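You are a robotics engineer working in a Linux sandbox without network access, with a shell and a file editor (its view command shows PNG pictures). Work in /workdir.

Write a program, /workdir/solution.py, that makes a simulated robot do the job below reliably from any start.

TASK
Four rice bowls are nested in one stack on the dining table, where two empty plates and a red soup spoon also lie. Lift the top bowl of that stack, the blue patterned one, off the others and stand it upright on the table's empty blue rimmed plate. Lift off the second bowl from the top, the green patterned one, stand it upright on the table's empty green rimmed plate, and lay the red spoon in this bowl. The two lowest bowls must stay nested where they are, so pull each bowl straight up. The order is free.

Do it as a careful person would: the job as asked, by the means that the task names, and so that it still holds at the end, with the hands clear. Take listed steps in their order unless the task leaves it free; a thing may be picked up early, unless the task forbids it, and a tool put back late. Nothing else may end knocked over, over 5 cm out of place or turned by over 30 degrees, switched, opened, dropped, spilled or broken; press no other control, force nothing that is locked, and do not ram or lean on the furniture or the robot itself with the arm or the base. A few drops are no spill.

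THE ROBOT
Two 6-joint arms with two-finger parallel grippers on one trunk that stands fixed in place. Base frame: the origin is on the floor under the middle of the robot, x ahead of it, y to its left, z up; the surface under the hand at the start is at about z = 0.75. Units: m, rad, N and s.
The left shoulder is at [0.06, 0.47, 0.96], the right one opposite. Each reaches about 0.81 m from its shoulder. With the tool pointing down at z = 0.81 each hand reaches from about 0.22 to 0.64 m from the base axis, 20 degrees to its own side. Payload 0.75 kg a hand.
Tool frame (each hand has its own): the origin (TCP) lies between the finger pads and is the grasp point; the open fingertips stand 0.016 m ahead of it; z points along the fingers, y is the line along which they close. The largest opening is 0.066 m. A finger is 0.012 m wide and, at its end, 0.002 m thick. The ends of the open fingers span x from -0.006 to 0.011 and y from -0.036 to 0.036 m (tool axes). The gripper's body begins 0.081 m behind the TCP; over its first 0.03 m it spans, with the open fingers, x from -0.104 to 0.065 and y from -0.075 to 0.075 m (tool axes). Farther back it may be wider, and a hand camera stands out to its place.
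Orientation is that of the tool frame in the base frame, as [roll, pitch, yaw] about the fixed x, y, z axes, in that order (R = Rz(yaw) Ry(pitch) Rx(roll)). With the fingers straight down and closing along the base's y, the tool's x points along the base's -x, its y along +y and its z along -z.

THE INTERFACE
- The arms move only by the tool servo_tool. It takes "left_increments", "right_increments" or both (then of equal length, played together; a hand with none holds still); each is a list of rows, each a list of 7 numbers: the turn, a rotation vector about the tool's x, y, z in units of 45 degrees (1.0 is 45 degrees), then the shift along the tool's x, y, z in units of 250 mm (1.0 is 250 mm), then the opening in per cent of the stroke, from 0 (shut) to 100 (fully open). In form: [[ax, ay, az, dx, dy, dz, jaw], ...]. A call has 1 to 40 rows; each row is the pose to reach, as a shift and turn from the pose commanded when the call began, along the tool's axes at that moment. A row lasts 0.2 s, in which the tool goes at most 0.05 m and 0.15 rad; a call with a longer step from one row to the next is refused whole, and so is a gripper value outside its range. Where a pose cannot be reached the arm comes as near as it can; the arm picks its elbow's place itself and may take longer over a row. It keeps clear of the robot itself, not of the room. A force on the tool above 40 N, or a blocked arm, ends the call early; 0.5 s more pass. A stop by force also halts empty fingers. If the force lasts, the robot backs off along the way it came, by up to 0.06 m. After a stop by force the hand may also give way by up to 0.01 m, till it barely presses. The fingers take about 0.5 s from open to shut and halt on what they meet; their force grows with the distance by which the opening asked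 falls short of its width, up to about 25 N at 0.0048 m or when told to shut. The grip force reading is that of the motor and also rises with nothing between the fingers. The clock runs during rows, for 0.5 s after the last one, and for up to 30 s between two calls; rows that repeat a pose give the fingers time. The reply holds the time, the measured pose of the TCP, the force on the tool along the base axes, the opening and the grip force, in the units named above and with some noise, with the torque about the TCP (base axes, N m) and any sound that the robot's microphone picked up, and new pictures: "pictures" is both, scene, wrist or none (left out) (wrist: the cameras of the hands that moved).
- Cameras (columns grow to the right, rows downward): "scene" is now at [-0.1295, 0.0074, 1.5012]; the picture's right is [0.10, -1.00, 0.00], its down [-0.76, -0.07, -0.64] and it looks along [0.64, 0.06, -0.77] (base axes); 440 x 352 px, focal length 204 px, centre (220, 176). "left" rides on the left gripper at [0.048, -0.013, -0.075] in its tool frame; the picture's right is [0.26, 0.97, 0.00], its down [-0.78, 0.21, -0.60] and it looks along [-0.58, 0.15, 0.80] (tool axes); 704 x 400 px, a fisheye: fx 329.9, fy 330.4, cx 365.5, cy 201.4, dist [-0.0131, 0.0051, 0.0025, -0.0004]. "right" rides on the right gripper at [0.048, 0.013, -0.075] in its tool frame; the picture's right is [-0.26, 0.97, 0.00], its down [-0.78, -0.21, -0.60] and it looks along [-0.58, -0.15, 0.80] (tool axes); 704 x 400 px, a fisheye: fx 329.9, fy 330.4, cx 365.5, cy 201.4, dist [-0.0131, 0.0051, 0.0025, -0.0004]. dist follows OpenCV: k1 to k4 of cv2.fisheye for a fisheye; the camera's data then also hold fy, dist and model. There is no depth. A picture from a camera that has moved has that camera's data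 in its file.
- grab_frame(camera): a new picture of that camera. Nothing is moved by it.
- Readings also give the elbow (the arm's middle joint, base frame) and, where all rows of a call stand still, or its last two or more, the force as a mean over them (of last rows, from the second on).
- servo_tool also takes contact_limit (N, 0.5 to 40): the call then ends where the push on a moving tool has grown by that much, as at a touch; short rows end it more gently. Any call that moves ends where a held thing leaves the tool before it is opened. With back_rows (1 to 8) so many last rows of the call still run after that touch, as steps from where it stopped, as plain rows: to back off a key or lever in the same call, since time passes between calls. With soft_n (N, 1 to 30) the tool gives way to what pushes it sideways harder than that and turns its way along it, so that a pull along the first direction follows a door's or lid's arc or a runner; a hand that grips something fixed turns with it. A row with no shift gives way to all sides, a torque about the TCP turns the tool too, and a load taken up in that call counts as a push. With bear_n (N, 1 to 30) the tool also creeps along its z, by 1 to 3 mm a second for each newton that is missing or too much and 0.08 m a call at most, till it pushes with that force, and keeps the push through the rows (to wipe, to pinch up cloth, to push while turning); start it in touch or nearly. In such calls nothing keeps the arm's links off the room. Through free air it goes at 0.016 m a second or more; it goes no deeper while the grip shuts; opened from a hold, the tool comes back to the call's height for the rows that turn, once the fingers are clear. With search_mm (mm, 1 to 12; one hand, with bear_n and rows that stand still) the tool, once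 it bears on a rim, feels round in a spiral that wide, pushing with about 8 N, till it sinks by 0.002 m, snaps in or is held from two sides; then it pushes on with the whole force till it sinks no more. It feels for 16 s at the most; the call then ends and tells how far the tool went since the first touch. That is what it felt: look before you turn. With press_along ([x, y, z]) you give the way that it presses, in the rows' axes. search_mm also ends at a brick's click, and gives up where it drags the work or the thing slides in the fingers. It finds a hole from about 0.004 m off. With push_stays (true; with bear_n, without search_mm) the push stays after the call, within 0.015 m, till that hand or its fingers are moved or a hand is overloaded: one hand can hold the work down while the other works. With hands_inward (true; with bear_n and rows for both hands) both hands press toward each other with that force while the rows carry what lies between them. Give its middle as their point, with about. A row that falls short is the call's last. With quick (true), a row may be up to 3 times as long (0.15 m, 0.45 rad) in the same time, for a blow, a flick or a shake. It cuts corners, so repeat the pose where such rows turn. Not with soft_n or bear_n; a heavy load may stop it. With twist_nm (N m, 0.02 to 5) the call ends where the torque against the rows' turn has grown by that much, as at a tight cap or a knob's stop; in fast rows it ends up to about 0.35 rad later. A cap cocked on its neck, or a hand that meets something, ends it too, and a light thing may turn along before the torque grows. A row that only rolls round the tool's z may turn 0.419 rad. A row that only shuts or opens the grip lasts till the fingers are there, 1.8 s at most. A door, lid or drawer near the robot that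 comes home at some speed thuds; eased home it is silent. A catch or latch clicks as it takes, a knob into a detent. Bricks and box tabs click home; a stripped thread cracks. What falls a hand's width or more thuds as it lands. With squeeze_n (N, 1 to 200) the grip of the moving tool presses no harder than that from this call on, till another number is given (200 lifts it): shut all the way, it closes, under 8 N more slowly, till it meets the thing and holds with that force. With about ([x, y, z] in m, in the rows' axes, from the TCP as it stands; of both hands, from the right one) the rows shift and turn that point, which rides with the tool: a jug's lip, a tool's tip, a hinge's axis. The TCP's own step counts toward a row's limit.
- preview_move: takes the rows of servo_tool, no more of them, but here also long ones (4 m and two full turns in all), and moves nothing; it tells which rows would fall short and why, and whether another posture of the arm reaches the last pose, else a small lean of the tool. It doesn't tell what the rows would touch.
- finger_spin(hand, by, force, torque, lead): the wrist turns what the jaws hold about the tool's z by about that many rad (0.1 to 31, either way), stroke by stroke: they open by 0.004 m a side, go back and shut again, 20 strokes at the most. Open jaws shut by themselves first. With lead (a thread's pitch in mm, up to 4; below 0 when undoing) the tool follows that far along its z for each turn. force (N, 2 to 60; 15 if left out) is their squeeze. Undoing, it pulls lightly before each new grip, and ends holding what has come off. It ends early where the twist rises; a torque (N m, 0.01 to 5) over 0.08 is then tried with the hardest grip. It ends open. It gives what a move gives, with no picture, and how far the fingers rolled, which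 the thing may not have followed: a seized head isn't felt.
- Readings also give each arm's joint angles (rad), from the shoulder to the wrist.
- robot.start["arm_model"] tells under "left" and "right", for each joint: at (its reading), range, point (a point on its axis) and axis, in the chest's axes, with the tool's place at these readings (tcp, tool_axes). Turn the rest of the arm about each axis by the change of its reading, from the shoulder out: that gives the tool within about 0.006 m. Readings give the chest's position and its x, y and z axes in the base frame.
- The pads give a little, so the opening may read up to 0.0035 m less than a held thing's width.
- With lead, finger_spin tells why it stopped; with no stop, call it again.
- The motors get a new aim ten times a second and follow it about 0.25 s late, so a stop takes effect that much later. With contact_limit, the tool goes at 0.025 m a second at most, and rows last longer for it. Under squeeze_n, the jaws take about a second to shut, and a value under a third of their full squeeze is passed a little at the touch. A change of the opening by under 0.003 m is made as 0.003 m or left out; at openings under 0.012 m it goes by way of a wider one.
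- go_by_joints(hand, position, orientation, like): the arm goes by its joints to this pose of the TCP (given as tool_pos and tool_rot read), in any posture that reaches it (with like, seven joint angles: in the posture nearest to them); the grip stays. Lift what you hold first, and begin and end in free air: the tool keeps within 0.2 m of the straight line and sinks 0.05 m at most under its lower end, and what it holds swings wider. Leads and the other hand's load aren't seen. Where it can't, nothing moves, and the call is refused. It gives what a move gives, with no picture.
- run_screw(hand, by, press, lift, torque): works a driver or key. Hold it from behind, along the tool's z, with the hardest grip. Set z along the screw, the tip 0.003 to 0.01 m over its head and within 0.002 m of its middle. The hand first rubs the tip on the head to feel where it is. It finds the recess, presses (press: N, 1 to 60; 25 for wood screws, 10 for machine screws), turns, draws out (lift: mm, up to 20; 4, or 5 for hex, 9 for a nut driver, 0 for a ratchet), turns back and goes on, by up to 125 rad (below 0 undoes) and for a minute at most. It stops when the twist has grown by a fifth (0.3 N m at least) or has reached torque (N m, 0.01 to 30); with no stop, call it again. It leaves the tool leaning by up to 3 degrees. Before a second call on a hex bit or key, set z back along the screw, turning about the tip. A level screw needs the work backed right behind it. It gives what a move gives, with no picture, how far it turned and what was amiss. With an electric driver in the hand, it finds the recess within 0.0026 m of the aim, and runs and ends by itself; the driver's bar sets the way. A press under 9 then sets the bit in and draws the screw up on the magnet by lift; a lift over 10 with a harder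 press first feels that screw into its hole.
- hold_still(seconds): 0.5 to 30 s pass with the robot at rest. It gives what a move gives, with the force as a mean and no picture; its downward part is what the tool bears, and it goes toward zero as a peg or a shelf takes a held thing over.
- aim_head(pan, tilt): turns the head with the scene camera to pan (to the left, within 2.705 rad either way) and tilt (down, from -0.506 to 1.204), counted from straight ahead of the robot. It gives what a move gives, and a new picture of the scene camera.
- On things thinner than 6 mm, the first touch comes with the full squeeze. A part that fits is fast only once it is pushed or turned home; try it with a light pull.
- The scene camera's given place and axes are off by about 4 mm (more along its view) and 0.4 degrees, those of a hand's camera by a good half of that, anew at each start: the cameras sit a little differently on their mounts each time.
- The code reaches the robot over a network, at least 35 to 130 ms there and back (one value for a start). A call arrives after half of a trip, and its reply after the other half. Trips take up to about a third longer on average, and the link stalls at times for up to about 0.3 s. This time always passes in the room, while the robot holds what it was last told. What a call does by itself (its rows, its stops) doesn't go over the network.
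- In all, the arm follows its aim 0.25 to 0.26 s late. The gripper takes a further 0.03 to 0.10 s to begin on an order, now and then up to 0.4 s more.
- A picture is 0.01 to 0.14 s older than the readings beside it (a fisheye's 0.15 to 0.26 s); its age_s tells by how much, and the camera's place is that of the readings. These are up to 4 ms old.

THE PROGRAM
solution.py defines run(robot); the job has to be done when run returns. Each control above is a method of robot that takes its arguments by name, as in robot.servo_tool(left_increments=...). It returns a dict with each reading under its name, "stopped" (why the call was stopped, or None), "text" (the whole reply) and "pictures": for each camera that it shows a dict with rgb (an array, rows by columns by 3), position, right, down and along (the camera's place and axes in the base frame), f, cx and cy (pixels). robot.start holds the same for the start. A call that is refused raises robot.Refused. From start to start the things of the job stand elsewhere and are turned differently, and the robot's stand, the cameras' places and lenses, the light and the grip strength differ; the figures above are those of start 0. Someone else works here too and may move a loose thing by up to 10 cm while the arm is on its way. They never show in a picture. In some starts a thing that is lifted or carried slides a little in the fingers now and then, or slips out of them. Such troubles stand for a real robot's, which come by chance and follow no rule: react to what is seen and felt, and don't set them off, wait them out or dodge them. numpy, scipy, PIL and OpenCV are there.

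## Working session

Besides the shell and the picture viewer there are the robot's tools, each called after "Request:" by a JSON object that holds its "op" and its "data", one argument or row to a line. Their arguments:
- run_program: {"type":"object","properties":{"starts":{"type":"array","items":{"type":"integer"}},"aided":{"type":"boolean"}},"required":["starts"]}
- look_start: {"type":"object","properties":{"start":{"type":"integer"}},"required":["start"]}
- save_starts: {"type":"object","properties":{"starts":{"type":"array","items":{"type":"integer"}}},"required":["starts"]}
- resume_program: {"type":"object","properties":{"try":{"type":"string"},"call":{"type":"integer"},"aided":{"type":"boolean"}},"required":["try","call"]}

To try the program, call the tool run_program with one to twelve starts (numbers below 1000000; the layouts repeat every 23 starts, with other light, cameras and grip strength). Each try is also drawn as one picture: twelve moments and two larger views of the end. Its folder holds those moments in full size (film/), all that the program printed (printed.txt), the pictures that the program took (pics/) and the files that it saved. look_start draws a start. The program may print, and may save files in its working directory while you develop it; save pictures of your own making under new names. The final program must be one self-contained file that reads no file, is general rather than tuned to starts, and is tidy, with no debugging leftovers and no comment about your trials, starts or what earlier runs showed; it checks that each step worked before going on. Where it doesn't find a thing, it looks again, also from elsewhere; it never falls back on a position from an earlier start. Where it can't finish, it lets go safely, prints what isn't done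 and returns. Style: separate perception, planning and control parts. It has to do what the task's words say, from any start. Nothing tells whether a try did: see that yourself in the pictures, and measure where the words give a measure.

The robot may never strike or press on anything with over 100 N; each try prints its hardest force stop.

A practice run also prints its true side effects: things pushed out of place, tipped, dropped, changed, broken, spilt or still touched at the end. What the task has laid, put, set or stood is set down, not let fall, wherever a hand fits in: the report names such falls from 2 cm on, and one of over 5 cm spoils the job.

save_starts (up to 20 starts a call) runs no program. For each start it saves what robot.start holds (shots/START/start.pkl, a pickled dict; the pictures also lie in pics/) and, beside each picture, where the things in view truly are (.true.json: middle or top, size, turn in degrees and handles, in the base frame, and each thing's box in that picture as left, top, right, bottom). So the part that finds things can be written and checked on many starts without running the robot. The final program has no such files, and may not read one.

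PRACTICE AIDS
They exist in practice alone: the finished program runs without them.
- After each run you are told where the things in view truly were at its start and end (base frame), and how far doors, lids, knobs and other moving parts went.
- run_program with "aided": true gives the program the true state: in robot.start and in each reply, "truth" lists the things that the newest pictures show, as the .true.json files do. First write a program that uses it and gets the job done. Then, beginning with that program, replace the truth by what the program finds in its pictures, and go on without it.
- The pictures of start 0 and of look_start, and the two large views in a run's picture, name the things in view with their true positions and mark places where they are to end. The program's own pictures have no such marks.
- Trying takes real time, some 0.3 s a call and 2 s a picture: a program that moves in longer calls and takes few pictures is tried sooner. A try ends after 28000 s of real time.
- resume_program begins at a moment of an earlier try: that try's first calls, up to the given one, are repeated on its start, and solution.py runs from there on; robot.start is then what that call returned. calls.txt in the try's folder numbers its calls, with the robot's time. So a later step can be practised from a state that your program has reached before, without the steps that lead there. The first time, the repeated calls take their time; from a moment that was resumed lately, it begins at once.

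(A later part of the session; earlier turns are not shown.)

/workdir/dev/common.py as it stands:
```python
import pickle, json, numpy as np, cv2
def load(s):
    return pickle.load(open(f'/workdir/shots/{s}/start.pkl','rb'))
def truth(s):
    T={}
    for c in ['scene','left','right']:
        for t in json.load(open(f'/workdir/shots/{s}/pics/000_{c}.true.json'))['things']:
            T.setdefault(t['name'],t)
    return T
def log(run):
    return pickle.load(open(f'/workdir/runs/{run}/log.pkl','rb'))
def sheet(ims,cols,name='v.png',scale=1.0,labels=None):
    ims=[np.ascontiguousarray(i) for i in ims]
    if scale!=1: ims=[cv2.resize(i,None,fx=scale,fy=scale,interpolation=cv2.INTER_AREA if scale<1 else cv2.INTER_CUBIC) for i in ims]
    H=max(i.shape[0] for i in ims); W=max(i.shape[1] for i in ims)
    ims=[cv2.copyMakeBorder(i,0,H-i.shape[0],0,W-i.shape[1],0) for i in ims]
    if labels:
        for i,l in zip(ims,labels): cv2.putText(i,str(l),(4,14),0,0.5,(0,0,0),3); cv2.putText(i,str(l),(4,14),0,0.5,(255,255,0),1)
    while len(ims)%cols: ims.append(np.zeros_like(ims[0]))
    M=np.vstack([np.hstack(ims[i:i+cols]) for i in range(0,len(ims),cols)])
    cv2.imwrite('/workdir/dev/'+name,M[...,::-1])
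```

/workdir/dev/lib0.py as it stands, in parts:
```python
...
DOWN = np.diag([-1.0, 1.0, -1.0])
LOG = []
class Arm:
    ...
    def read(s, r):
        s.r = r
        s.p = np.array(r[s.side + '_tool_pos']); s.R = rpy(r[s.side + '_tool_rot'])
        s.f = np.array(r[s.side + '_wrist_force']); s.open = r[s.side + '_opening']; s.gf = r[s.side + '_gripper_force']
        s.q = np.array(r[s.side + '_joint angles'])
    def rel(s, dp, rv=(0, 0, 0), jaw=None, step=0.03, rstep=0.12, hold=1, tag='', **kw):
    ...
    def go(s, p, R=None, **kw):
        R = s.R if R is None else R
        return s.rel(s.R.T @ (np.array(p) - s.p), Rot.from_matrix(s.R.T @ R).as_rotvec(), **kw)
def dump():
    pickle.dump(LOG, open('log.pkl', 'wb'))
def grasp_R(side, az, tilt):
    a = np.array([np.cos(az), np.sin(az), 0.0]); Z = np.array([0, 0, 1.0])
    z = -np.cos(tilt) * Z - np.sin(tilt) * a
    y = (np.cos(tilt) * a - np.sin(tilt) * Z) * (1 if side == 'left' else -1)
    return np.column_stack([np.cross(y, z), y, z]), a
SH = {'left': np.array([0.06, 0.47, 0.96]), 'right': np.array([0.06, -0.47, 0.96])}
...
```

View /workdir/dev/v.png

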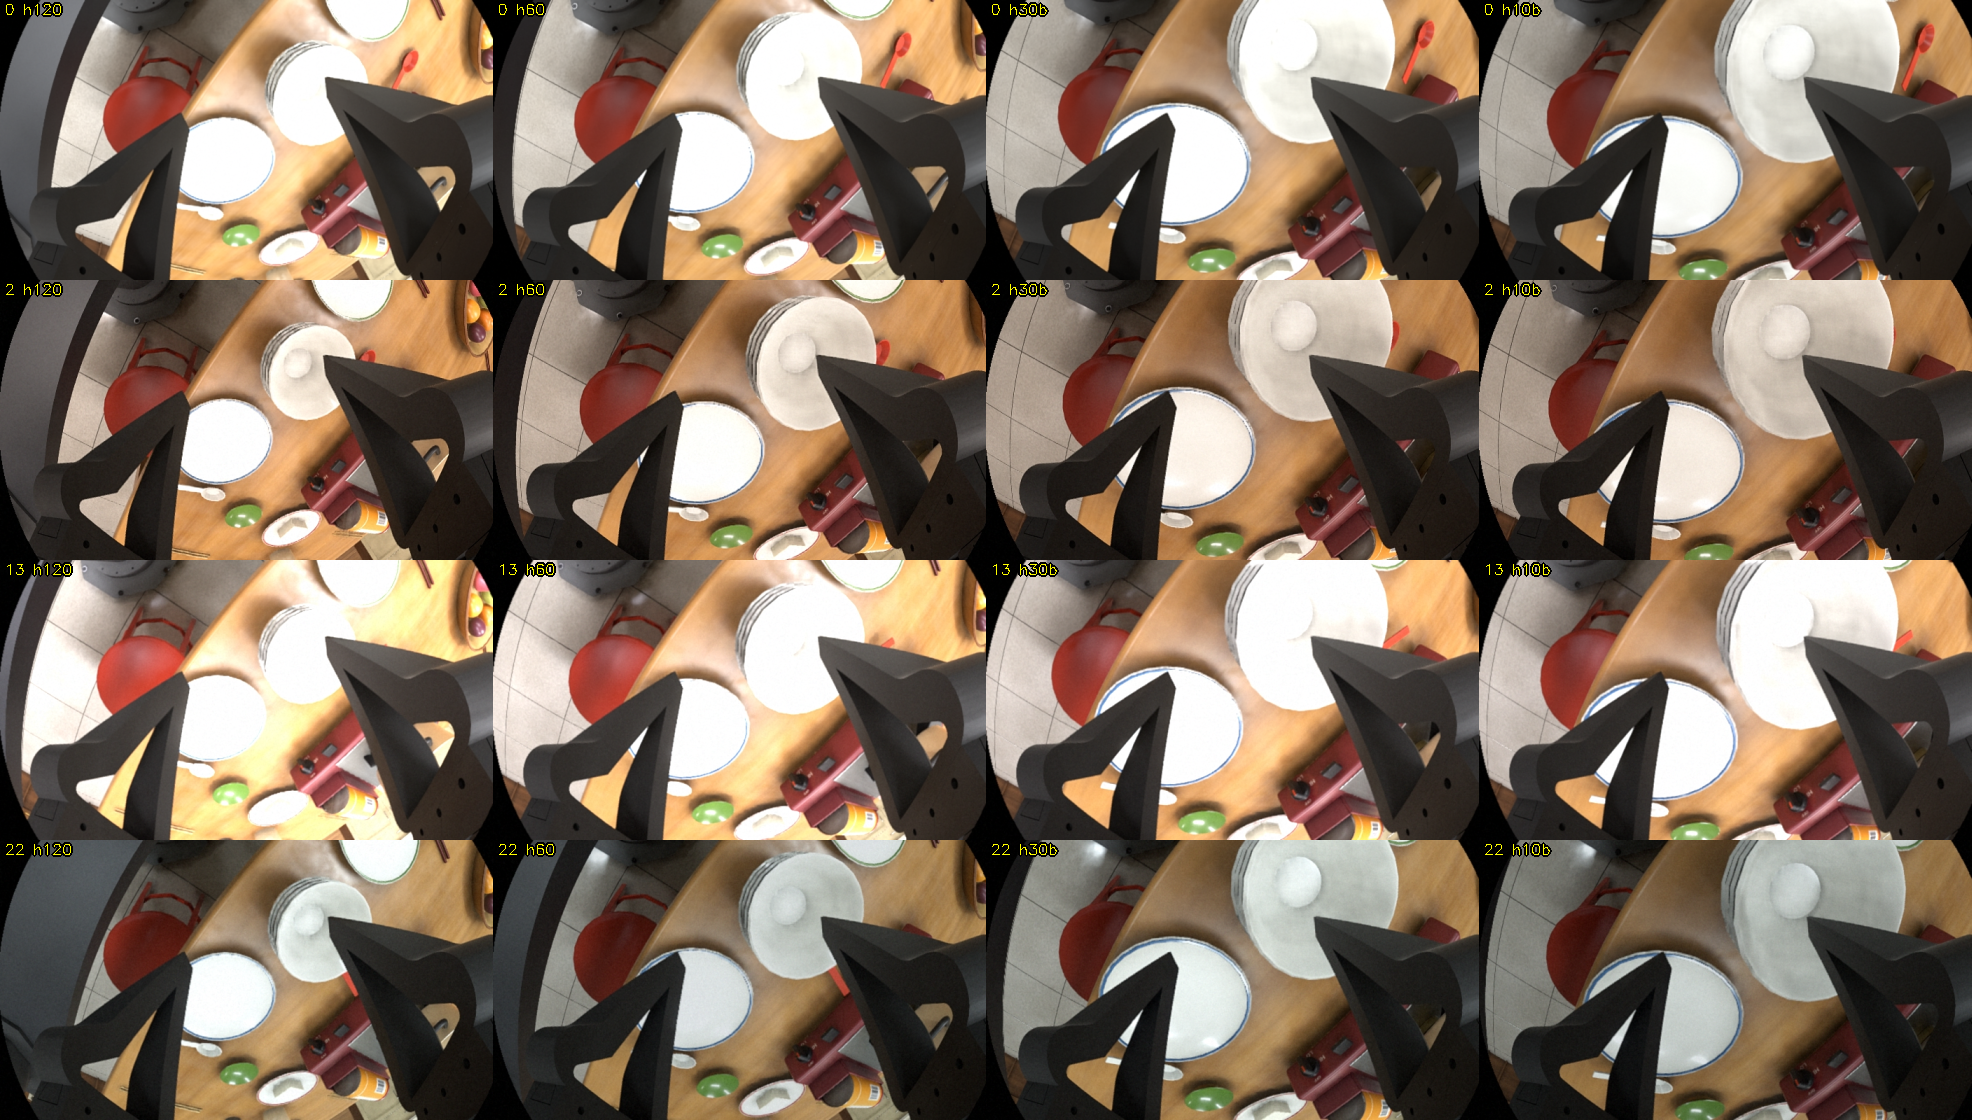

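```bash
cd /workdir/dev && cat > geo.py <<'E'
import numpy as np, cv2
from scipy.spatial.transform import Rotation as Rot
from scipy.optimize import least_squares
from scipy.ndimage import map_coordinates, gaussian_filter1d
def rpy(v): return Rot.from_euler('xyz', v).as_matrix()
def rv(v): return Rot.from_rotvec(v).as_matrix()
class Cam:
    def __init__(s,p):
        s.rgb=p['rgb']; s.pos=np.array(p['position'],float)
        M=np.column_stack([p['right'],p['down'],p['along']]); U,_,V=np.linalg.svd(M); s.R=U@V
        s.f=np.array([p['f'],p.get('fy',p['f'])]); s.c=np.array([p['cx'],p['cy']])
        s.k=np.array(p['dist']) if p.get('model')=='fisheye' else None
        if s.k is None: s.c=s.c-0.5
    def pix(s,X):
        if s.k is None: return X[...,:2]/X[...,2:]*s.f+s.c
        r=np.hypot(X[...,0],X[...,1])+1e-12; t=np.arctan2(r,X[...,2]); t2=t*t
        td=t*(1+t2*(s.k[0]+t2*(s.k[1]+t2*(s.k[2]+t2*s.k[3]))))
        return X[...,:2]*(td/r)[...,None]*s.f+s.c
    def proj(s,P,pos=None,R=None):
        return s.pix((np.asarray(P)-(s.pos if pos is None else pos))@(s.R if R is None else R))
    def rayc(s,uv):
        m=(np.asarray(uv,float)-s.c)/s.f
        if s.k is None:
            d=np.concatenate([m,np.ones(m.shape[:-1]+(1,))],-1); return d/np.linalg.norm(d,axis=-1,keepdims=True)
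        td=np.linalg.norm(m,axis=-1)+1e-12; t=td.copy()
        for _ in range(6):
            t2=t*t; t=td/(1+t2*(s.k[0]+t2*(s.k[1]+t2*(s.k[2]+t2*s.k[3]))))
        return np.concatenate([m*(np.sin(t)/td)[...,None],np.cos(t)[...,None]],-1)
def ring(c,r,n=120):
    a=np.arange(n)*2*np.pi/n
    return np.asarray(c)+r*np.column_stack([np.cos(a),np.sin(a),0*a])
def edges(cam,B,dark,uv,W):
    t=np.roll(uv,-1,0)-np.roll(uv,1,0); n=np.column_stack([t[:,1],-t[:,0]]); n/=np.linalg.norm(n,axis=1,keepdims=True)
    n*=np.sign(np.sum(n*(uv-uv.mean(0))))
    o=np.arange(-W-2,W+2.01,0.5)
    S=uv[:,None]+n[:,None]*o[None,:,None]
    prof=map_coordinates(B,[S[...,1],S[...,0]],order=1,cval=np.nan)
    dk=map_coordinates(dark,[S[...,1],S[...,0]],order=0,cval=1)
    g=-gaussian_filter1d(np.nan_to_num(prof),1.6,axis=1,order=1)*2
    g[dk>0]=0; g[:,:4]=0; g[:,-4:]=0
    i=g.argmax(1); k=np.arange(len(uv)); i=np.clip(i,1,len(o)-2)
    a,b,c=g[k,i-1],g[k,i],g[k,i+1]
    ok=(b>4)&(a>0)&(c>0)
    d=o[i]+0.25*(a-c)/np.minimum(a-2*b+c,-1e-6)
    return uv+n*d[:,None],n,ok
def truepose(cam,circles,x0=None,Ws=(25,12,6,3,2)):
    B=cam.rgb[...,2].astype(np.float32)
    dark=cv2.dilate(cv2.morphologyEx((cam.rgb.max(2)<70).astype(np.uint8),cv2.MORPH_OPEN,np.ones((5,5))),np.ones((7,7)))
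    P=[ring(c,r) for c,r in circles]; x=np.zeros(6) if x0 is None else x0.copy()
    for W in Ws:
        E=[edges(cam,B,dark,cam.proj(p,cam.pos+x[:3],rv(x[3:])@cam.R),W) for p in P]
        PP=np.vstack([p[e[2]] for p,e in zip(P,E)]); Q=np.vstack([e[0][e[2]] for e in E]); N=np.vstack([e[1][e[2]] for e in E])
        def f(x): return np.r_[np.sum((cam.proj(PP,cam.pos+x[:3],rv(x[3:])@cam.R)-Q)*N,1),x[:3]/0.05,x[3:]/0.3]
        r=least_squares(f,x,loss='cauchy',f_scale=max(0.5,W/8),x_scale=[.01]*3+[.05]*3); x=r.x
    return x,np.median(abs(r.fun)),[int(e[2].sum()) for e in E]
def draw(cam,circles,x):
    im=cam.rgb.copy()
    for c,r in circles:
        for p in cam.proj(ring(c,r,60),cam.pos+x[:3],rv(x[3:])@cam.R): cv2.circle(im,tuple(int(round(v*8)) for v in p),8,(255,0,255),-1,cv2.LINE_AA,3)
    return im
def circles_of(T,top=0.8385):
    g=lambda n,z:np.r_[T[n]['centre'][:2],z]
    return [(g('brown blessing rice bowl',top),0.0567),(g('blue rimmed side plate',0.770),0.08),(g('green rimmed side plate',0.770),0.08)]
E
cat > a1.py <<'E'
from common import *; from geo import *
np.set_printoptions(precision=1,suppress=True,linewidth=160)
ims=[]
for s in [0,2,13,22]:
    L=log(f'005_start{s}'); C=circles_of(truth(s))
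    for side in ['right','left']:
      x=None
      for r in L:
        if side in r['pictures'] and (r.get('side')==side or r['tag']=='start') and r['tag'] not in('jaw40','jaw0'):
            cam=Cam(r['pictures'][side]); x,m,n=truepose(cam,C,x)
            p=np.array(r[side+'_tool_pos']); R=rpy(r[side+'_tool_rot'])
            tp=cam.pos+x[:3]+rv(x[3:])@(p-cam.pos)
            if s in(0,22): print(s,side,r['tag'].ljust(7),'tcp err mm',(tp-p)*1e3,'rot deg',np.degrees(x[3:]),'tool axes',np.degrees(R.T@x[3:]),'res %.2f'%m,n)
            elif r['tag'] in('start','h10b'): print(s,side,r['tag'].ljust(7),'tcp err mm',(tp-p)*1e3,'rot deg',np.degrees(x[3:]),'tool axes',np.degrees(R.T@x[3:]),'res %.2f'%m,n)
            if r['tag']=='h10b' and s in (0,22): ims.append(draw(cam,C,x))
sheet(ims,2)
E
python3 a1.py
```

```text
0 right start   tcp err mm [-0.5 -5.   2.9] rot deg [0.6 0.  1. ] tool axes [-0.6  0.  -1. ] res 0.30 [66, 120, 104]
0 right h120    tcp err mm [-0.7  2.7 -1.5] rot deg [-0.6 -1.2 -0.3] tool axes [-0.2 -1.3 -0. ] res 0.39 [95, 77, 42]
0 right h60     tcp err mm [-1.2  1.7 -1.5] rot deg [-0.7 -1.5 -0.2] tool axes [-0.4 -1.6 -0.3] res 0.39 [101, 63, 23]
0 right h30     tcp err mm [0.8 0.4 2.4] rot deg [-0.5  0.2  1.2] tool axes [ 0.5  0.2 -1.2] res 0.24 [69, 88, 4]
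0 right h30b    tcp err mm [ 0.6 -0.   1.4] rot deg [-0.5  0.2  1.2] tool axes [ 0.5  0.2 -1.2] res 0.24 [68, 88, 0]
0 right h10     tcp err mm [ 0.4 -0.2  2.6] rot deg [-0.5  0.3  1.2] tool axes [ 0.6  0.2 -1.2] res 0.23 [67, 87, 0]
0 right h10b    tcp err mm [0.6 0.3 1.6] rot deg [-0.5  0.1  1.2] tool axes [ 0.4  0.1 -1.2] res 0.24 [65, 83, 5]
0 right up30    tcp err mm [1.  0.2 1.1] rot deg [-0.4 -0.   1.1] tool axes [ 0.3  0.  -1.1] res 0.31 [67, 85, 6]
0 right jaw100  tcp err mm [0.8 0.2 1.2] rot deg [-0.4  0.   1.1] tool axes [ 0.4  0.  -1.1] res 0.27 [67, 88, 7]
0 right up120   tcp err mm [1.2 0.4 1.2] rot deg [-0.4 -0.   1.1] tool axes [ 0.3  0.  -1.1] res 0.17 [80, 97, 0]
0 left start   tcp err mm [ 0.6 -1.3  5.6] rot deg [-1.2 -0.8  1.7] tool axes [ 1.2 -0.8 -1.7] res 0.25 [55, 106, 116]
0 left h120    tcp err mm [-7.  -3.   3.6] rot deg [-1.3 -1.7  0.6] tool axes [ 2.  -0.7 -0.4] res 0.33 [97, 46, 68]
0 left h60     tcp err mm [-5.6 -4.7  5.4] rot deg [-1.4 -1.9  0.4] tool axes [ 2.3 -0.7 -0.2] res 0.38 [101, 35, 55]
0 left h30     tcp err mm [-4.5 -6.1  6.9] rot deg [-0.6 -1.3  0.7] tool axes [ 1.3 -0.8 -0.5] res 0.35 [74, 6, 52]
0 left h30b    tcp err mm [-4.3 -5.9  6.6] rot deg [-0.7 -1.4  0.6] tool axes [ 1.4 -0.8 -0.4] res 0.38 [75, 6, 48]
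0 left h10     tcp err mm [-2.7 -4.8  9.6] rot deg [-0.9  0.  -0.8] tool axes [0.7 0.8 0.7] res 0.28 [70, 0, 49]
0 left h10b    tcp err mm [-3.3 -4.4  7.2] rot deg [-0.7  0.1 -0.8] tool axes [0.5 0.7 0.6] res 0.25 [70, 0, 50]
0 left up30    tcp err mm [-2.4 -5.   7.7] rot deg [-0.8  0.  -0.7] tool axes [0.6 0.7 0.6] res 0.30 [70, 0, 51]
0 left jaw100  tcp err mm [-3.9 -6.1  6.5] rot deg [-0.6 -1.5  0.8] tool axes [ 1.4 -0.9 -0.6] res 0.44 [69, 4, 56]
0 left up120   tcp err mm [-7.7 -8.7  4.9] rot deg [ 0.2 -2.   1.9] tool axes [ 1.1 -2.1 -1.4] res 0.38 [83, 0, 89]
2 right start   tcp err mm [-2.3 -3.2  6. ] rot deg [3.  1.5 0.9] tool axes [-3.   1.4 -0.9] res 0.31 [75, 120, 81]
2 right h10b    tcp err mm [ 2.1 -1.9  5.4] rot deg [1.3 1.2 1.7] tool axes [-0.3  2.2 -1.2] res 0.31 [67, 50, 0]
2 left start   tcp err mm [0.  4.4 7.3] rot deg [ 0.5 -2.1 -0.6] tool axes [-0.5 -2.1  0.6] res 0.27 [50, 44, 63]
2 left h10b    tcp err mm [1.8 3.7 5.7] rot deg [ 1.4  0.3 -2.3] tool axes [-1.3  0.   2.4] res 0.28 [64, 0, 52]
13 right start   tcp err mm [-0.9 18.8 -1. ] rot deg [-0.6  0.1  1.3] tool axes [ 0.6  0.1 -1.3] res 0.37 [0, 108, 34]
13 right h10b    tcp err mm [-1.5  3.   0.7] rot deg [ 0.4 -2.2  3.7] tool axes [-1.7 -0.5 -3.9] res 0.40 [64, 68, 11]
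13 left start   tcp err mm [-2.4 -1.4 12.6] rot deg [-0.7  1.9  0.2] tool axes [ 0.7  1.9 -0.2] res 0.26 [31, 72, 105]
13 left h10b    tcp err mm [2.8 7.1 3.2] rot deg [-0.6  3.2 -1.3] tool axes [-1.8  2.9  0.5] res 0.31 [60, 0, 53]
22 right start   tcp err mm [-8.7 -2.6  2.7] rot deg [-0.6 -1.   0.4] tool axes [ 0.6 -1.  -0.4] res 0.29 [61, 81, 41]
22 right h120    tcp err mm [-1.2 -4.  -0.4] rot deg [-0.8 -1.2  1. ] tool axes [-0.1 -1.2 -1.3] res 0.42 [86, 72, 44]
22 right h60     tcp err mm [-3.3  0.  -0. ] rot deg [-1.8 -1.7  0.3] tool axes [ 0.5 -2.2 -1. ] res 0.47 [91, 74, 33]
22 right h30     tcp err mm [-2.9 -0.3  2.3] rot deg [-1.6 -1.6  0.5] tool axes [ 0.4 -2.  -1. ] res 0.49 [66, 75, 10]
22 right h30b    tcp err mm [-2.  -0.9  1.2] rot deg [-1.7 -1.4  0.5] tool axes [ 0.5 -1.9 -1. ] res 0.48 [64, 81, 8]
22 right h10     tcp err mm [-1.1 -1.4  1.7] rot deg [-1.6 -1.3  0.4] tool axes [ 0.5 -1.8 -0.9] res 0.48 [54, 60, 11]
22 right h10b    tcp err mm [ 0.1 -2.4 -1. ] rot deg [-0.5 -0.9  0.6] tool axes [-0.1 -0.9 -0.8] res 0.38 [59, 61, 10]
22 right up30    tcp err mm [ 0.4 -2.2 -1.5] rot deg [-0.5 -0.9  0.5] tool axes [-0.1 -0.8 -0.7] res 0.38 [59, 70, 13]
22 right jaw100  tcp err mm [-1.3 -1.4  0.7] rot deg [-1.6 -1.2  0.4] tool axes [ 0.6 -1.8 -0.8] res 0.38 [55, 62, 13]
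22 right up120   tcp err mm [ 1.1 -3.3  1.5] rot deg [-0.5  0.7  1.6] tool axes [ 0.8  0.7 -1.4] res 0.18 [76, 99, 7]
22 left start   tcp err mm [-13.2 -18.4   6.6] rot deg [-1.4 -5.2  0.6] tool axes [ 1.4 -5.2 -0.6] res 0.42 [63, 42, 87]
22 left h120    tcp err mm [-11.4 -14.8   4.8] rot deg [-3.5 -4.9 -1.5] tool axes [ 5.5 -1.9  2. ] res 0.39 [76, 51, 64]
22 left h60     tcp err mm [ -9.  -16.4   6.2] rot deg [-3.3 -5.2 -1.7] tool axes [ 5.5 -2.2  2.4] res 0.49 [81, 40, 51]
22 left h30     tcp err mm [ -7.  -17.4   6.8] rot deg [-2.6 -4.3 -2. ] tool axes [ 4.4 -1.8  2.5] res 0.35 [74, 23, 45]
22 left h30b    tcp err mm [ -6.5 -17.2   6.4] rot deg [-2.6 -4.3 -2. ] tool axes [ 4.4 -1.8  2.6] res 0.35 [73, 22, 45]
22 left h10     tcp err mm [ -6.4 -15.4   6.6] rot deg [-2.2 -4.  -1.5] tool axes [ 3.9 -1.9  2.1] res 0.31 [64, 20, 48]
22 left h10b    tcp err mm [ -6.  -16.7   6.6] rot deg [-2.6 -4.3 -2. ] tool axes [ 4.4 -1.7  2.6] res 0.32 [62, 20, 49]
22 left up30    tcp err mm [ -5.6 -17.3   6. ] rot deg [-2.6 -4.3 -2. ] tool axes [ 4.5 -1.8  2.5] res 0.34 [67, 20, 48]
22 left jaw100  tcp err mm [ -5.9 -17.1   6.5] rot deg [-2.5 -4.3 -2. ] tool axes [ 4.4 -1.8  2.5] res 0.39 [67, 20, 47]
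22 left up120   tcp err mm [ -4.9 -16.7   6.9] rot deg [-2.8 -3.4 -1.1] tool axes [ 4.1 -1.1  1.4] res 0.19 [88, 22, 75]
```

View /workdir/dev/v.png

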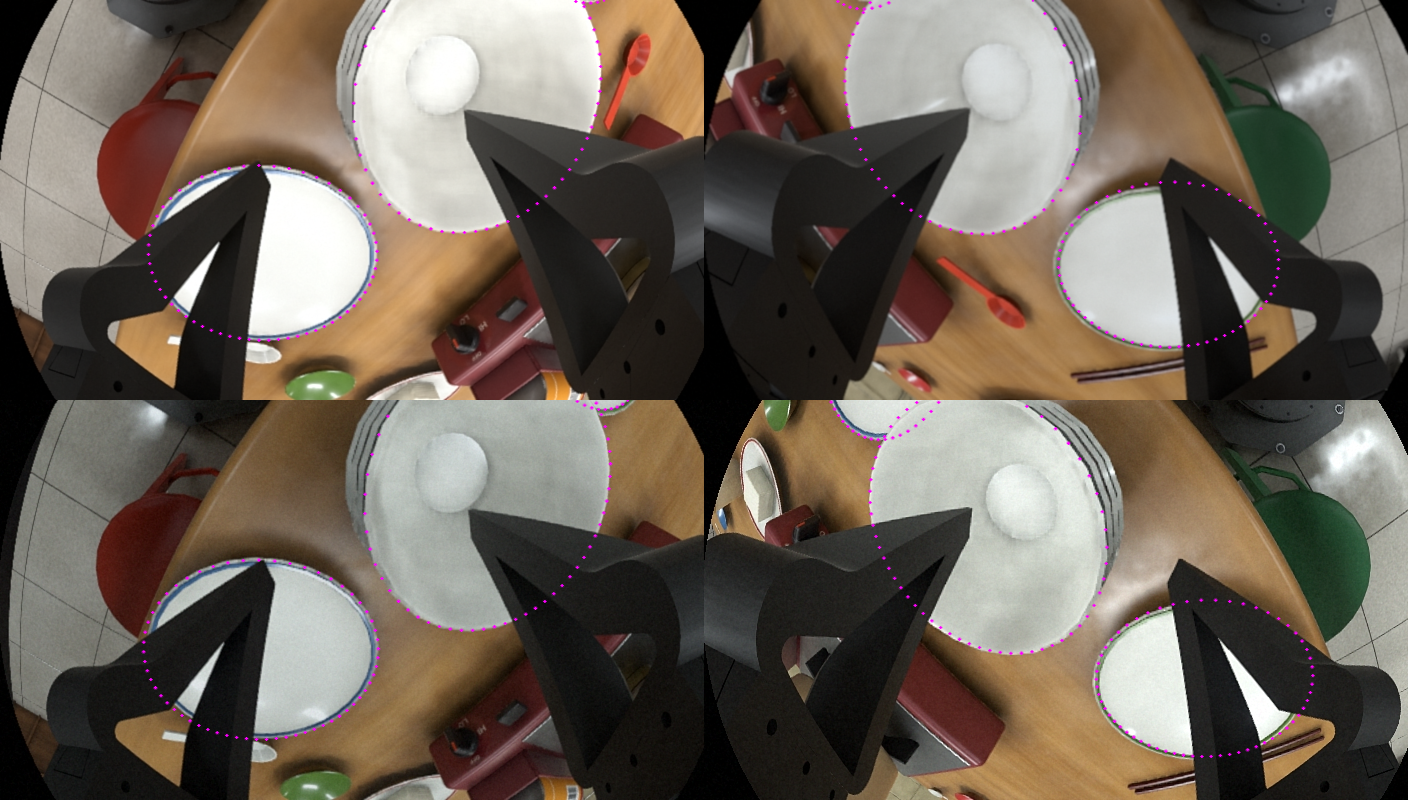

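```bash
cd /workdir/dev && cat > kin.py <<'E'
import numpy as np
from scipy.spatial.transform import Rotation as Rot
def rodr(a,t):
    K=np.array([[0,-a[2],a[1]],[a[2],0,-a[0]],[-a[1],a[0],0]])
    return np.eye(3)+np.sin(t)*K+(1-np.cos(t))*K@K
J6=[0,1,3,4,5,6]
class Kin:
    def __init__(s,start,side):
        m=start['arm_model'][side]; c=np.array(start['chest position'])
        s.at=np.array(m['at'])[J6]; s.rng=np.array(m['range'])[J6]
        s.pt=np.array(m['point'])[J6]+c; s.ax=np.array(m['axis'])[J6]; s.ax/=np.linalg.norm(s.ax,axis=1,keepdims=True)
        s.tcp=np.array(m['tcp'])+c; U,_,V=np.linalg.svd(np.array(m['tool_axes']).T); s.R0=U@V
    def fk(s,q):
        R=np.eye(3); t=np.zeros(3); P=[];A=[]
        for i in range(6):
            P.append(R@s.pt[i]+t); A.append(R@s.ax[i])
            Q=rodr(s.ax[i],q[i]-s.at[i]); t=t+R@(s.pt[i]-Q@s.pt[i]); R=R@Q
        p=R@s.tcp+t; P=np.array(P);A=np.array(A)
        return p,R@s.R0,np.vstack([np.cross(A,p-P).T,A.T])
    def ik(s,p,R,q):
        q=np.array(q,float)
        for _ in range(60):
            p0,R0,J=s.fk(q); e=np.r_[p-p0,Rot.from_matrix(R@R0.T).as_rotvec()]
            if np.abs(e).max()<1e-6: break
            d=np.linalg.solve(J.T@J+1e-5*np.eye(6),J.T@e); q+=d*min(1,0.3/np.abs(d).max())
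        return q
E
cat > a2.py <<'E'
from common import *; from geo import *; from kin import *
import sys; sys.path.insert(0,'.'); from lib0 import grasp_R,SH,DOWN
np.set_printoptions(precision=1,suppress=True,linewidth=180)
for s in [0,13]:
    L=log(f'005_start{s}'); st=L[0]; side='right'; K=Kin(st,side)
    c=np.array(truth(s)['blue flower rice bowl']['centre']); c[2]=0.839
    d=SH[side]-c; R,u=grasp_R(side,np.arctan2(d[1],d[0]),np.radians(15)); g=c+0.056*u-0.008*R[:,2]; x=R[:,0]; z=R[:,2]
    tg={'h120':g-.12*z+.07*x,'h60':g-.06*z+.03*x,'h30':g-.03*z,'h30b':g-.03*z,'h10':g-.01*z,'h10b':g-.01*z,'up30':g-.03*z,'up120':g-.12*z,'park':np.array([.3,-.35,1.05])}
    p=np.array(st[side+'_tool_pos']); Rm=rpy(st[side+'_tool_rot']); pc=p.copy(); Rc=Rm.copy(); qp=np.array(st[side+'_joint angles'])[J6]
    for r in L[1:]:
        if r['side']!=side: continue
        if r['tag'] in tg:
            Rt=DOWN if r['tag']=='park' else R
            pc=pc+Rc@Rm.T@(tg[r['tag']]-p); Rc=Rc@Rm.T@Rt
        p=np.array(r[side+'_tool_pos']); Rm=rpy(r[side+'_tool_rot']); q=np.array(r[side+'_joint angles'])[J6]
        pf,Rf,J=K.fk(q); qc=K.ik(pc,Rc,q)
        tau=J.T@np.r_[r[side+'_wrist_force'],r[side+'_wrist_torque']]
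        print(r['tag'].ljust(7),'fkerr',(pf-p)*1e3,'cmd-p',(pc-p)*1e3,'dq',(q-qp)*1e3,'qc-q',(qc-q)*1e3,'tau',np.round(tau*100).astype(int)); qp=q
E
python3 a2.py
```

```text
h120    fkerr [ 0.3 -0.4  0. ] cmd-p [-1.5 -0.1  8.2] dq [ 140.  -27.  335.  -42. -562.  796.] qc-q [  3.4 -20.2   7.4  -0.6  -6.3   4.9] tau [ -45 -106 -578  -17 -376    3]
h60     fkerr [-0.2 -0.3  0.1] cmd-p [ 0.2 -0.7 -8.3] dq [ -80.   34.   68.   19. -157.  -75.] qc-q [-2.6 16.8 -0.9  4.8 -1.9 -9.3] tau [  44 -325 -339    8 -107    2]
h30     fkerr [-0.1 -0.4  0.1] cmd-p [ 1.2  1.4 -4.8] dq [-70.  94.   9.  28. -64. -96.] qc-q [  0.2  17.9 -15.   -0.7   4.3   2.7] tau [ 22 -90 141  -3 152  -5]
h30b    fkerr [-0.3 -0.2 -0.5] cmd-p [ 1.1  2.9 -2.7] dq [ 0.  2. -6. -3.  0.  8.] qc-q [  1.7  17.  -23.1  -0.4  12.1   4.4] tau [-31 232 634  -7 359  -2]
h10     fkerr [-0.3  0.2  0.3] cmd-p [ 0.7  4.7 -2.9] dq [  0.  41. -14.   0. -25.   2.] qc-q [  3.9  19.4 -23.7  -1.1   7.1   4.8] tau [-70 127 555 -16 372   1]
h10b    fkerr [-0.6  0.6  0.2] cmd-p [ 0.5  4.4 -3.3] dq [ 4.  4. -7. -2.  0.  4.] qc-q [  2.4  17.2 -18.    0.8   1.5   1.4] tau [-15 182 611   2 369   0]
up30    fkerr [-0.2  0.2 -0.4] cmd-p [ 1.5  3.9 13.7] dq [ 1. -5. -1.  0. 35.  1.] qc-q [  1.1 -23.   -5.1   1.5  -1.4  -2.4] tau [ -45  222  -85  -10 -158    0]
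jaw40   fkerr [-0.2  0.5  0.5] cmd-p [ 1.   3.1 11.5] dq [ 0. -6.  1.  2. -5.  0.] qc-q [  1.1 -17.   -6.1  -0.5   3.6  -2.4] tau [   9  -30 -531   -3 -351   -5]
jaw0    fkerr [-0.3  0.3  0.2] cmd-p [ 1.   3.  11.2] dq [ 0. -1.  2.  0. -2. -3.] qc-q [  1.1 -16.   -8.1  -0.5   5.6   0.6] tau [   7    9 -463    7 -318    5]
jaw100  fkerr [-0.4 -0.1 -0.2] cmd-p [ 2.   4.  11.2] dq [0. 0. 0. 0. 9. 2.] qc-q [  1.1 -16.   -8.1  -0.5  -3.4  -1.4] tau [ -65   38 -273  -11 -188    4]
up120   fkerr [-0.1  0.1 -0.4] cmd-p [ 0.7  1.2 14.6] dq [  -1. -192.  -17.   -2.  188.   -2.] qc-q [  0.2 -26.2  -4.2  -0.3  -2.4  -0.8] tau [ 25 459 377  21  76   5]
park    fkerr [-0.2  0.2  0.2] cmd-p [-1.5 -1.3  1.6] dq [ -487.  -704.   522.    28.   402. -1131.] qc-q [  5.6  -2.   -3.2 -11.6  11.9   3.4] tau [  14  -45 -479   31 -313    6]
h120    fkerr [-0.2  0.1 -0.3] cmd-p [-2.   4.  -4.2] dq [ 121.  321. -422.  -33. -163.  783.] qc-q [  7.1   6.3   2.9  -3.3 -15.2  10.4] tau [-91 291 701 -13 566  -1]
h60     fkerr [-0.   0.5  0.5] cmd-p [-0.9  0.2 -6.3] dq [ -63.   84.   50.   14. -157.  -61.] qc-q [ 0.9  9.5  3.3 -0.3 -2.9  3.2] tau [  62 -280 -308    7 -140    1]
h30     fkerr [ 0.3 -0.   0.2] cmd-p [ 0.9 -0.1 -5.1] dq [-59.  53.   9.  17. -45. -64.] qc-q [-0.8 11.3 -4.4 -0.  -0.7  2.5] tau [ 53 -12 244   7 255  -1]
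h30b    fkerr [ 0.7 -0.2  0.3] cmd-p [ 1.4 -0.7 -3.2] dq [-2.  5. -7.  0.  0. -2.] qc-q [-1.6  7.7 -3.5  0.5  0.9  2.4] tau [ 41 253 649   5 466   0]
h10     fkerr [-0.3 -0.1 -0.4] cmd-p [ 1.9  0.1 -5.9] dq [  0.  33. -10.   0. -21.   5.] qc-q [-2.8 13.6 -7.4  0.3 -5.3 -1.9] tau [ 34  25 345  14 330  -1]
h10b    fkerr [0.  0.5 0.3] cmd-p [ 2.   0.5 -3.5] dq [ 0.  9. -2.  0. -9.  0.] qc-q [-3.  10.3 -6.9  1.3 -2.7 -5.6] tau [ 32 211 610  16 496   3]
up30    fkerr [-0.3  0.4  0.2] cmd-p [ 2.7  1.4 19.7] dq [ 0.  0.  0.  2. 32. -5.] qc-q [ -3.  -36.    7.3   0.2  -4.8  -4. ] tau [ 34 355 118   6 -69   0]
jaw40   fkerr [ 0.4 -0.1 -0.1] cmd-p [ 2.   1.6 18.8] dq [-4.  0. -2.  5.  1. -9.] qc-q [  1.  -36.    9.3  -4.8  -5.8   5. ] tau [  38  271   -4    2 -147    1]
jaw0    fkerr [0.4 0.  0.7] cmd-p [ 1.7  1.4 18.3] dq [ 0. -4.  4.  0. -5.  0.] qc-q [  1.  -32.    5.3  -4.8  -0.8   5. ] tau [  45 -140 -663   30 -531    7]
jaw100  fkerr [ 0.1 -0.1  0.3] cmd-p [ 1.7  1.6 15.5] dq [ 0.  0. -9.  0. 14.  0.] qc-q [  1.  -32.   14.3  -4.8 -14.8   5. ] tau [-35 441 354  -2 113   6]
up120   fkerr [-0.  -0.  -0.4] cmd-p [-0.8 -0.5 20.6] dq [   4. -195.   28.   -9.  138.   13.] qc-q [  1.3 -38.8   4.7  -2.2  -1.6   1. ] tau [-25 418 191  -1 -46  -1]
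park    fkerr [0.2 0.2 0.3] cmd-p [-2.5 -3.1  0.7] dq [ -471.  -974.   951.    33.   249. -1133.] qc-q [  5.1 -11.9   8.6 -16.3   4.7   4.6] tau [   9  -11 -443   25 -321    3]
```

```bash
cd /workdir && sed -i "s/^        print(tag, s.side.*$/        r['rows'] = rows/" dev/lib0.py && cat > dev/e3.py <<'E'
def run(robot):
    A = {s: Arm(robot, s) for s in ('left', 'right')}
    robot.start['tag'] = 'start'; LOG.append(robot.start)
    c = np.array([0.42, 0.01, 0.90])
    A['left'].go([0.3, 0.35, 1.05], DOWN, tag='park')
    side = 'right'; a = A[side]
    d = SH[side] - c
    R, u = grasp_R(side, np.arctan2(d[1], d[0]), np.radians(15))
    g = c + 0.056 * u
    def w(v, **k): a.rel(a.R.T @ np.array(v), **k)
    a.go(g + [0, 0, 0.05], R, tag='h')
    a.go(g + [0, 0, 0.02], R, tag='h')
    for i in range(4):
        r = robot.hold_still(seconds=1.0); r['tag'] = 'still'; r['side'] = side; LOG.append(r); a.read(r)
    for i in range(4): w([0, 0, 0], tag='zero', hold=0)
    for i in range(12): w([0, 0, -0.001], tag='dn1', hold=0)
    for i in range(5): w([0, 0, -0.003], tag='dn3', hold=0)
    for i in range(12): w([0, 0, 0.003], tag='up3', hold=0)
    for i in range(12): w([0, 0, -0.003], tag='dn3', hold=0)
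    for i in range(8): w(0.001 * u, tag='out1', hold=0)
    for i in range(10): w(-0.001 * u, tag='in1', hold=0)
    for i in range(6): w(0.001 * R[:, 0], tag='x1', hold=0)
    for i in range(8): w(-0.001 * R[:, 0], tag='-x1', hold=0)
    for i in range(3):
        w([0, 0, 0.04], tag='up40'); w([0, 0, -0.03], tag='dn30'); w([0, 0, -0.01], tag='dn10slow', step=0.002)
    dump()
E
cat dev/lib0.py dev/e3.py > solution.py
```

```text
(no output)
```

Request:
{"op": "run_program", "data": {
  "starts": [0]
}}

```text
start 0: the program ran to its end; ended at 83 s after 93 calls; force stops 0; side effects: none; picture: runs/006_start0/film.png
truly, at the start (base frame, m): blue flower rice bowl middle [0.42, 0.01, 0.81], turned 90.0 degrees; blue rimmed side plate middle [0.415, -0.155, 0.761], turned 90.0 degrees; green flower rice bowl middle [0.42, 0.01, 0.789], turned 90.0 degrees; green rimmed side plate middle [0.415, 0.18, 0.761], turned 90.0 degrees; melamine soup spoon middle [0.571, 0.14, 0.763], turned -90.0 degrees; red blessing rice bowl middle [0.42, 0.01, 0.8], turned 90.0 degrees; brown blessing rice bowl middle [0.42, 0.01, 0.779], turned 90.0 degrees; china soup spoon middle [0.428, -0.26, 0.763], turned -180.0 degrees; gas can lock lever middle [0.607, -0.082, 0.803], slid to 0.0 (shut 0.0, open 0.025); cassette stove knob middle [0.609, -0.14, 0.79], turned to 0.0 degrees (shut 0.0, open 160.0); red lacquer chopstick middle [0.47, 0.296, 0.753], turned -180.0 degrees; red lacquer chopstick middle [0.47, 0.31, 0.753], turned -180.0 degrees; green sauce dish middle [0.55, -0.29, 0.76], turned 90.0 degrees; clay hot pot middle [0.75, 0.02, 0.89], turned -180.0 degrees
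truly, at the end (base frame, m): blue flower rice bowl middle [0.42, 0.01, 0.81], turned 90.0 degrees; blue rimmed side plate middle [0.415, -0.155, 0.761], turned 90.0 degrees; green flower rice bowl middle [0.42, 0.01, 0.789], turned 90.0 degrees; green rimmed side plate middle [0.415, 0.18, 0.761], turned 90.0 degrees; melamine soup spoon middle [0.571, 0.14, 0.763], turned -90.0 degrees; red blessing rice bowl middle [0.42, 0.01, 0.8], turned 90.0 degrees; brown blessing rice bowl middle [0.42, 0.01, 0.779], turned 90.0 degrees; gas can lock lever middle [0.607, -0.082, 0.803], slid to 0.0 (shut 0.0, open 0.025); cassette stove knob middle [0.609, -0.14, 0.79], turned to 0.0 degrees (shut 0.0, open 160.0); china soup spoon middle [0.428, -0.26, 0.763], turned -180.0 degrees; green sauce dish middle [0.55, -0.29, 0.76], turned 90.0 degrees; red lacquer chopstick middle [0.47, 0.31, 0.753], turned -180.0 degrees; red lacquer chopstick middle [0.47, 0.296, 0.753], turned -180.0 degrees; clay hot pot middle [0.75, 0.02, 0.89], turned -180.0 degrees; cassette stove middle [0.75, -0.02, 0.802], turned -90.0 degrees; china soup spoon middle [0.428, 0.54, 0.763], turned -180.0 degrees
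truly, parts that move: gas can lock lever slides from 0 (shut) to 25 (open) mm: 0 at the start, 0 to 0 on the way, 0 at the end; cassette stove knob turns from 0 (shut) to 160 (open) degrees: 0 at the start, 0 to 0 on the way, 0 at the end
```

```bash
cd /workdir/dev && cat > a3.py <<'E'
from common import *; from geo import *; from kin import *
import matplotlib; matplotlib.use('Agg'); import matplotlib.pyplot as plt
E
python3 -c "import matplotlib" ; cat > a3.py <<'E'
from common import *; from geo import *; from kin import *
np.set_printoptions(precision=1,suppress=True,linewidth=220)
L=log('006_start0'); side='right'
d=np.array([.06-.42,-.47-.01,0]); u=d/np.linalg.norm(d); B=np.array([u,np.cross([0,0,1],u),[0,0,1]])
pp=None; out={}; last=None; grp=[]
for r in L[3:]:
    p=B@np.array(r[side+'_tool_pos']); R=rpy(r[side+'_tool_rot'])
    if pp is not None:
        if r['tag']!=last: grp.append([r['tag'],[]]); last=r['tag']
        grp[-1][1].append(np.r_[(p-pp)*1e3,np.degrees(Rot.from_matrix(Rp.T@R).as_rotvec()[0]),r[side+'_wrist_force'][2]])
    pp=p; Rp=R
for t,v in grp:
    v=np.array(v)
    if len(v)==1: print(t,v[0])
    else: print(t,'\n  rad',v[:,0],'\n  tan',v[:,1],'\n  z  ',v[:,2],'\n  rx ',v[:,3],'\n  fz ',v[:,4])
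print(np.diff([r['time'] for r in L])[:20])
E
python3 a3.py
```

```text
still 
  rad [0.2 0.3 0.2 0.2] 
  tan [-0.1 -0.3 -0.1 -0.1] 
  z   [-0.6 -0.6 -0.5 -0.8] 
  rx  [0.1 0.  0.1 0. ] 
  fz  [5.7 5.  4.3 3.6]
zero 
  rad [0.  0.1 0.1 0. ] 
  tan [ 0.  -0.1 -0.   0. ] 
  z   [-0.2 -0.2  0.2 -0.2] 
  rx  [0.1 0.  0.  0. ] 
  fz  [3.6 3.3 3.2 3.5]
dn1 
  rad [ 0.1  0.1 -0.8 -0.7  0.2 -0.6  0.1 -0.1 -0.2  0.2  0.1 -0.2] 
  tan [-0.1 -0.1 -0.1 -0.1  0.   0.   0.1  0.1 -0.3  0.3 -0.1 -0.2] 
  z   [-0.2 -0.8 -1.   0.  -1.6 -0.3 -0.2 -1.  -1.4 -0.6 -0.5 -0.4] 
  rx  [ 0.   0.1 -0.1 -0.2  0.1 -0.1  0.  -0.1  0.1 -0.1  0.   0. ] 
  fz  [3.6 3.3 3.4 5.2 5.  6.2 6.3 5.6 4.9 5.2 6.6 6.1]
dn3 
  rad [ 0.1  0.2 -0.1  0.6 -0.2] 
  tan [-0.1  0.3 -1.  -0.  -0. ] 
  z   [-2.9 -3.4 -3.2 -3.  -3.3] 
  rx  [ 0.  -0.1  0.   0.1 -0.1] 
  fz  [6.2 6.  6.1 6.5 6.4]
up3 
  rad [ 0.4  1.6  1.3  0.7  0.6  0.4  0.5  0.5 -0.7  0.3 -0.6  0.5] 
  tan [ 0.  -0.1  0.1 -0.2 -0.  -0.1  0.   0.   0.1  0.1 -0.3  0.3] 
  z   [-0.4 -0.3 -0.3  0.9  0.5  1.2  1.1  0.3  2.   1.3  2.8  0.6] 
  rx  [0.1 0.5 0.4 0.3 0.3 0.2 0.3 0.1 0.1 0.2 0.  0.2] 
  fz  [ 2.3 -0.4 -1.9 -4.2 -5.1 -5.9 -6.5 -7.3 -7.5 -8.7 -8.8 -7.8]
dn3 
  rad [-0.2 -1.3 -1.2 -1.3 -0.8 -0.3 -0.3  0.3 -0.5 -0.   0.9 -0.8] 
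  tan [-0.   0.1 -0.   0.1 -0.1  0.1  0.  -0.2  0.2 -0.1  0.2 -0.1] 
  z   [ 0.5  0.7  0.1  0.4 -0.6 -0.9 -1.  -2.  -1.1 -1.1 -2.7 -2.5] 
  rx  [ 0.  -0.5 -0.3 -0.3 -0.5 -0.1 -0.3 -0.1 -0.2 -0.2  0.   0. ] 
  fz  [-5.7 -1.   1.4  2.6  2.8  2.7  4.   4.8  5.5  6.4  6.1  4.3]
out1 
  rad [1.2 1.4 1.2 0.7 1.7 1.5 1.1 1.2] 
  tan [ 0.1 -0.2  0.3 -0.1 -0.1  0.   0.2 -0.3] 
  z   [-2.1 -2.3 -1.9 -0.8 -2.7 -1.9 -1.3 -1.7] 
  rx  [0.2 0.2 0.1 0.1 0.3 0.2 0.1 0.3] 
  fz  [5.2 3.4 3.6 2.1 2.  1.6 1.5 0.2]
in1 
  rad [ 0.2  0.  -0.1 -0.3 -1.8 -1.8 -0.3 -1.4 -0.9 -1.8] 
  tan [ 0.   0.  -0.1  0.   0.1  0.2 -0.1  0.1 -0.1 -0.2] 
  z   [-0.2  0.1  0.2  0.3  2.7  2.2  0.9  1.8  1.3  1.1] 
  rx  [ 0.   0.   0.  -0.1 -0.3 -0.2 -0.1 -0.2 -0.1 -0.1] 
  fz  [-1.2 -2.5 -4.9 -4.1 -3.6 -3.6 -2.2 -2.4 -2.6 -1.5]
x1 
  rad [-0.2 -0.1 -0.3 -0.1  0.1 -0.3] 
  tan [-0.  -0.1 -1.  -0.7 -1.  -2. ] 
  z   [ 0.1  0.1 -0.2  0.1  0.1 -0.1] 
  rx  [ 0.   0.   0.   0.   0.  -0.1] 
  fz  [ 0.3 -0.6 -1.3  0.2 -0.5  1.1]
-x1 
  rad [-0.  -0.1  0.  -0.   0.   0.  -0.3 -0.1] 
  tan [-0.1  0.   1.   0.5  2.8  0.   1.3  1.3] 
  z   [ 0.   0.1  0.2  0.  -0.2 -0.1  0.1 -0.2] 
  rx  [ 0.  0. -0.  0.  0.  0.  0.  0.] 
  fz  [-0.3  0.3 -0.2  1.2  1.6  0.4 -0.3  0.6]
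up40 [ 2.9 -0.1 18.8  2.3 -8.8]
dn30 [-5.5  0.4 -7.3 -2.4  4.8]
dn10slow [-1.   0.  -6.7 -0.3  6.4]
up40 [ 4.8 -0.4 12.5  2.8 -8.7]
dn30 [-4.4  0.4 -8.2 -2.3  4.9]
dn10slow [-1.7 -0.  -3.3 -0.5  5.5]
up40 [ 5.2 -0.1 12.3  2.8 -9.1]
dn30 [-6.   0.  -6.4 -2.5  5.3]
dn10slow [-1.   0.1 -6.2 -0.3  6.1]
[2.2 1.9 1.2 1.5 1.6 1.5 1.6 0.7 0.8 0.8 0.7 0.8 0.8 0.7 0.9 0.7 0.8 0.8 0.7 0.8]Traceback (most recent call last):
  File "<string>", line 1, in <module>
    import matplotlib
ModuleNotFoundError: No module named 'matplotlib'
```

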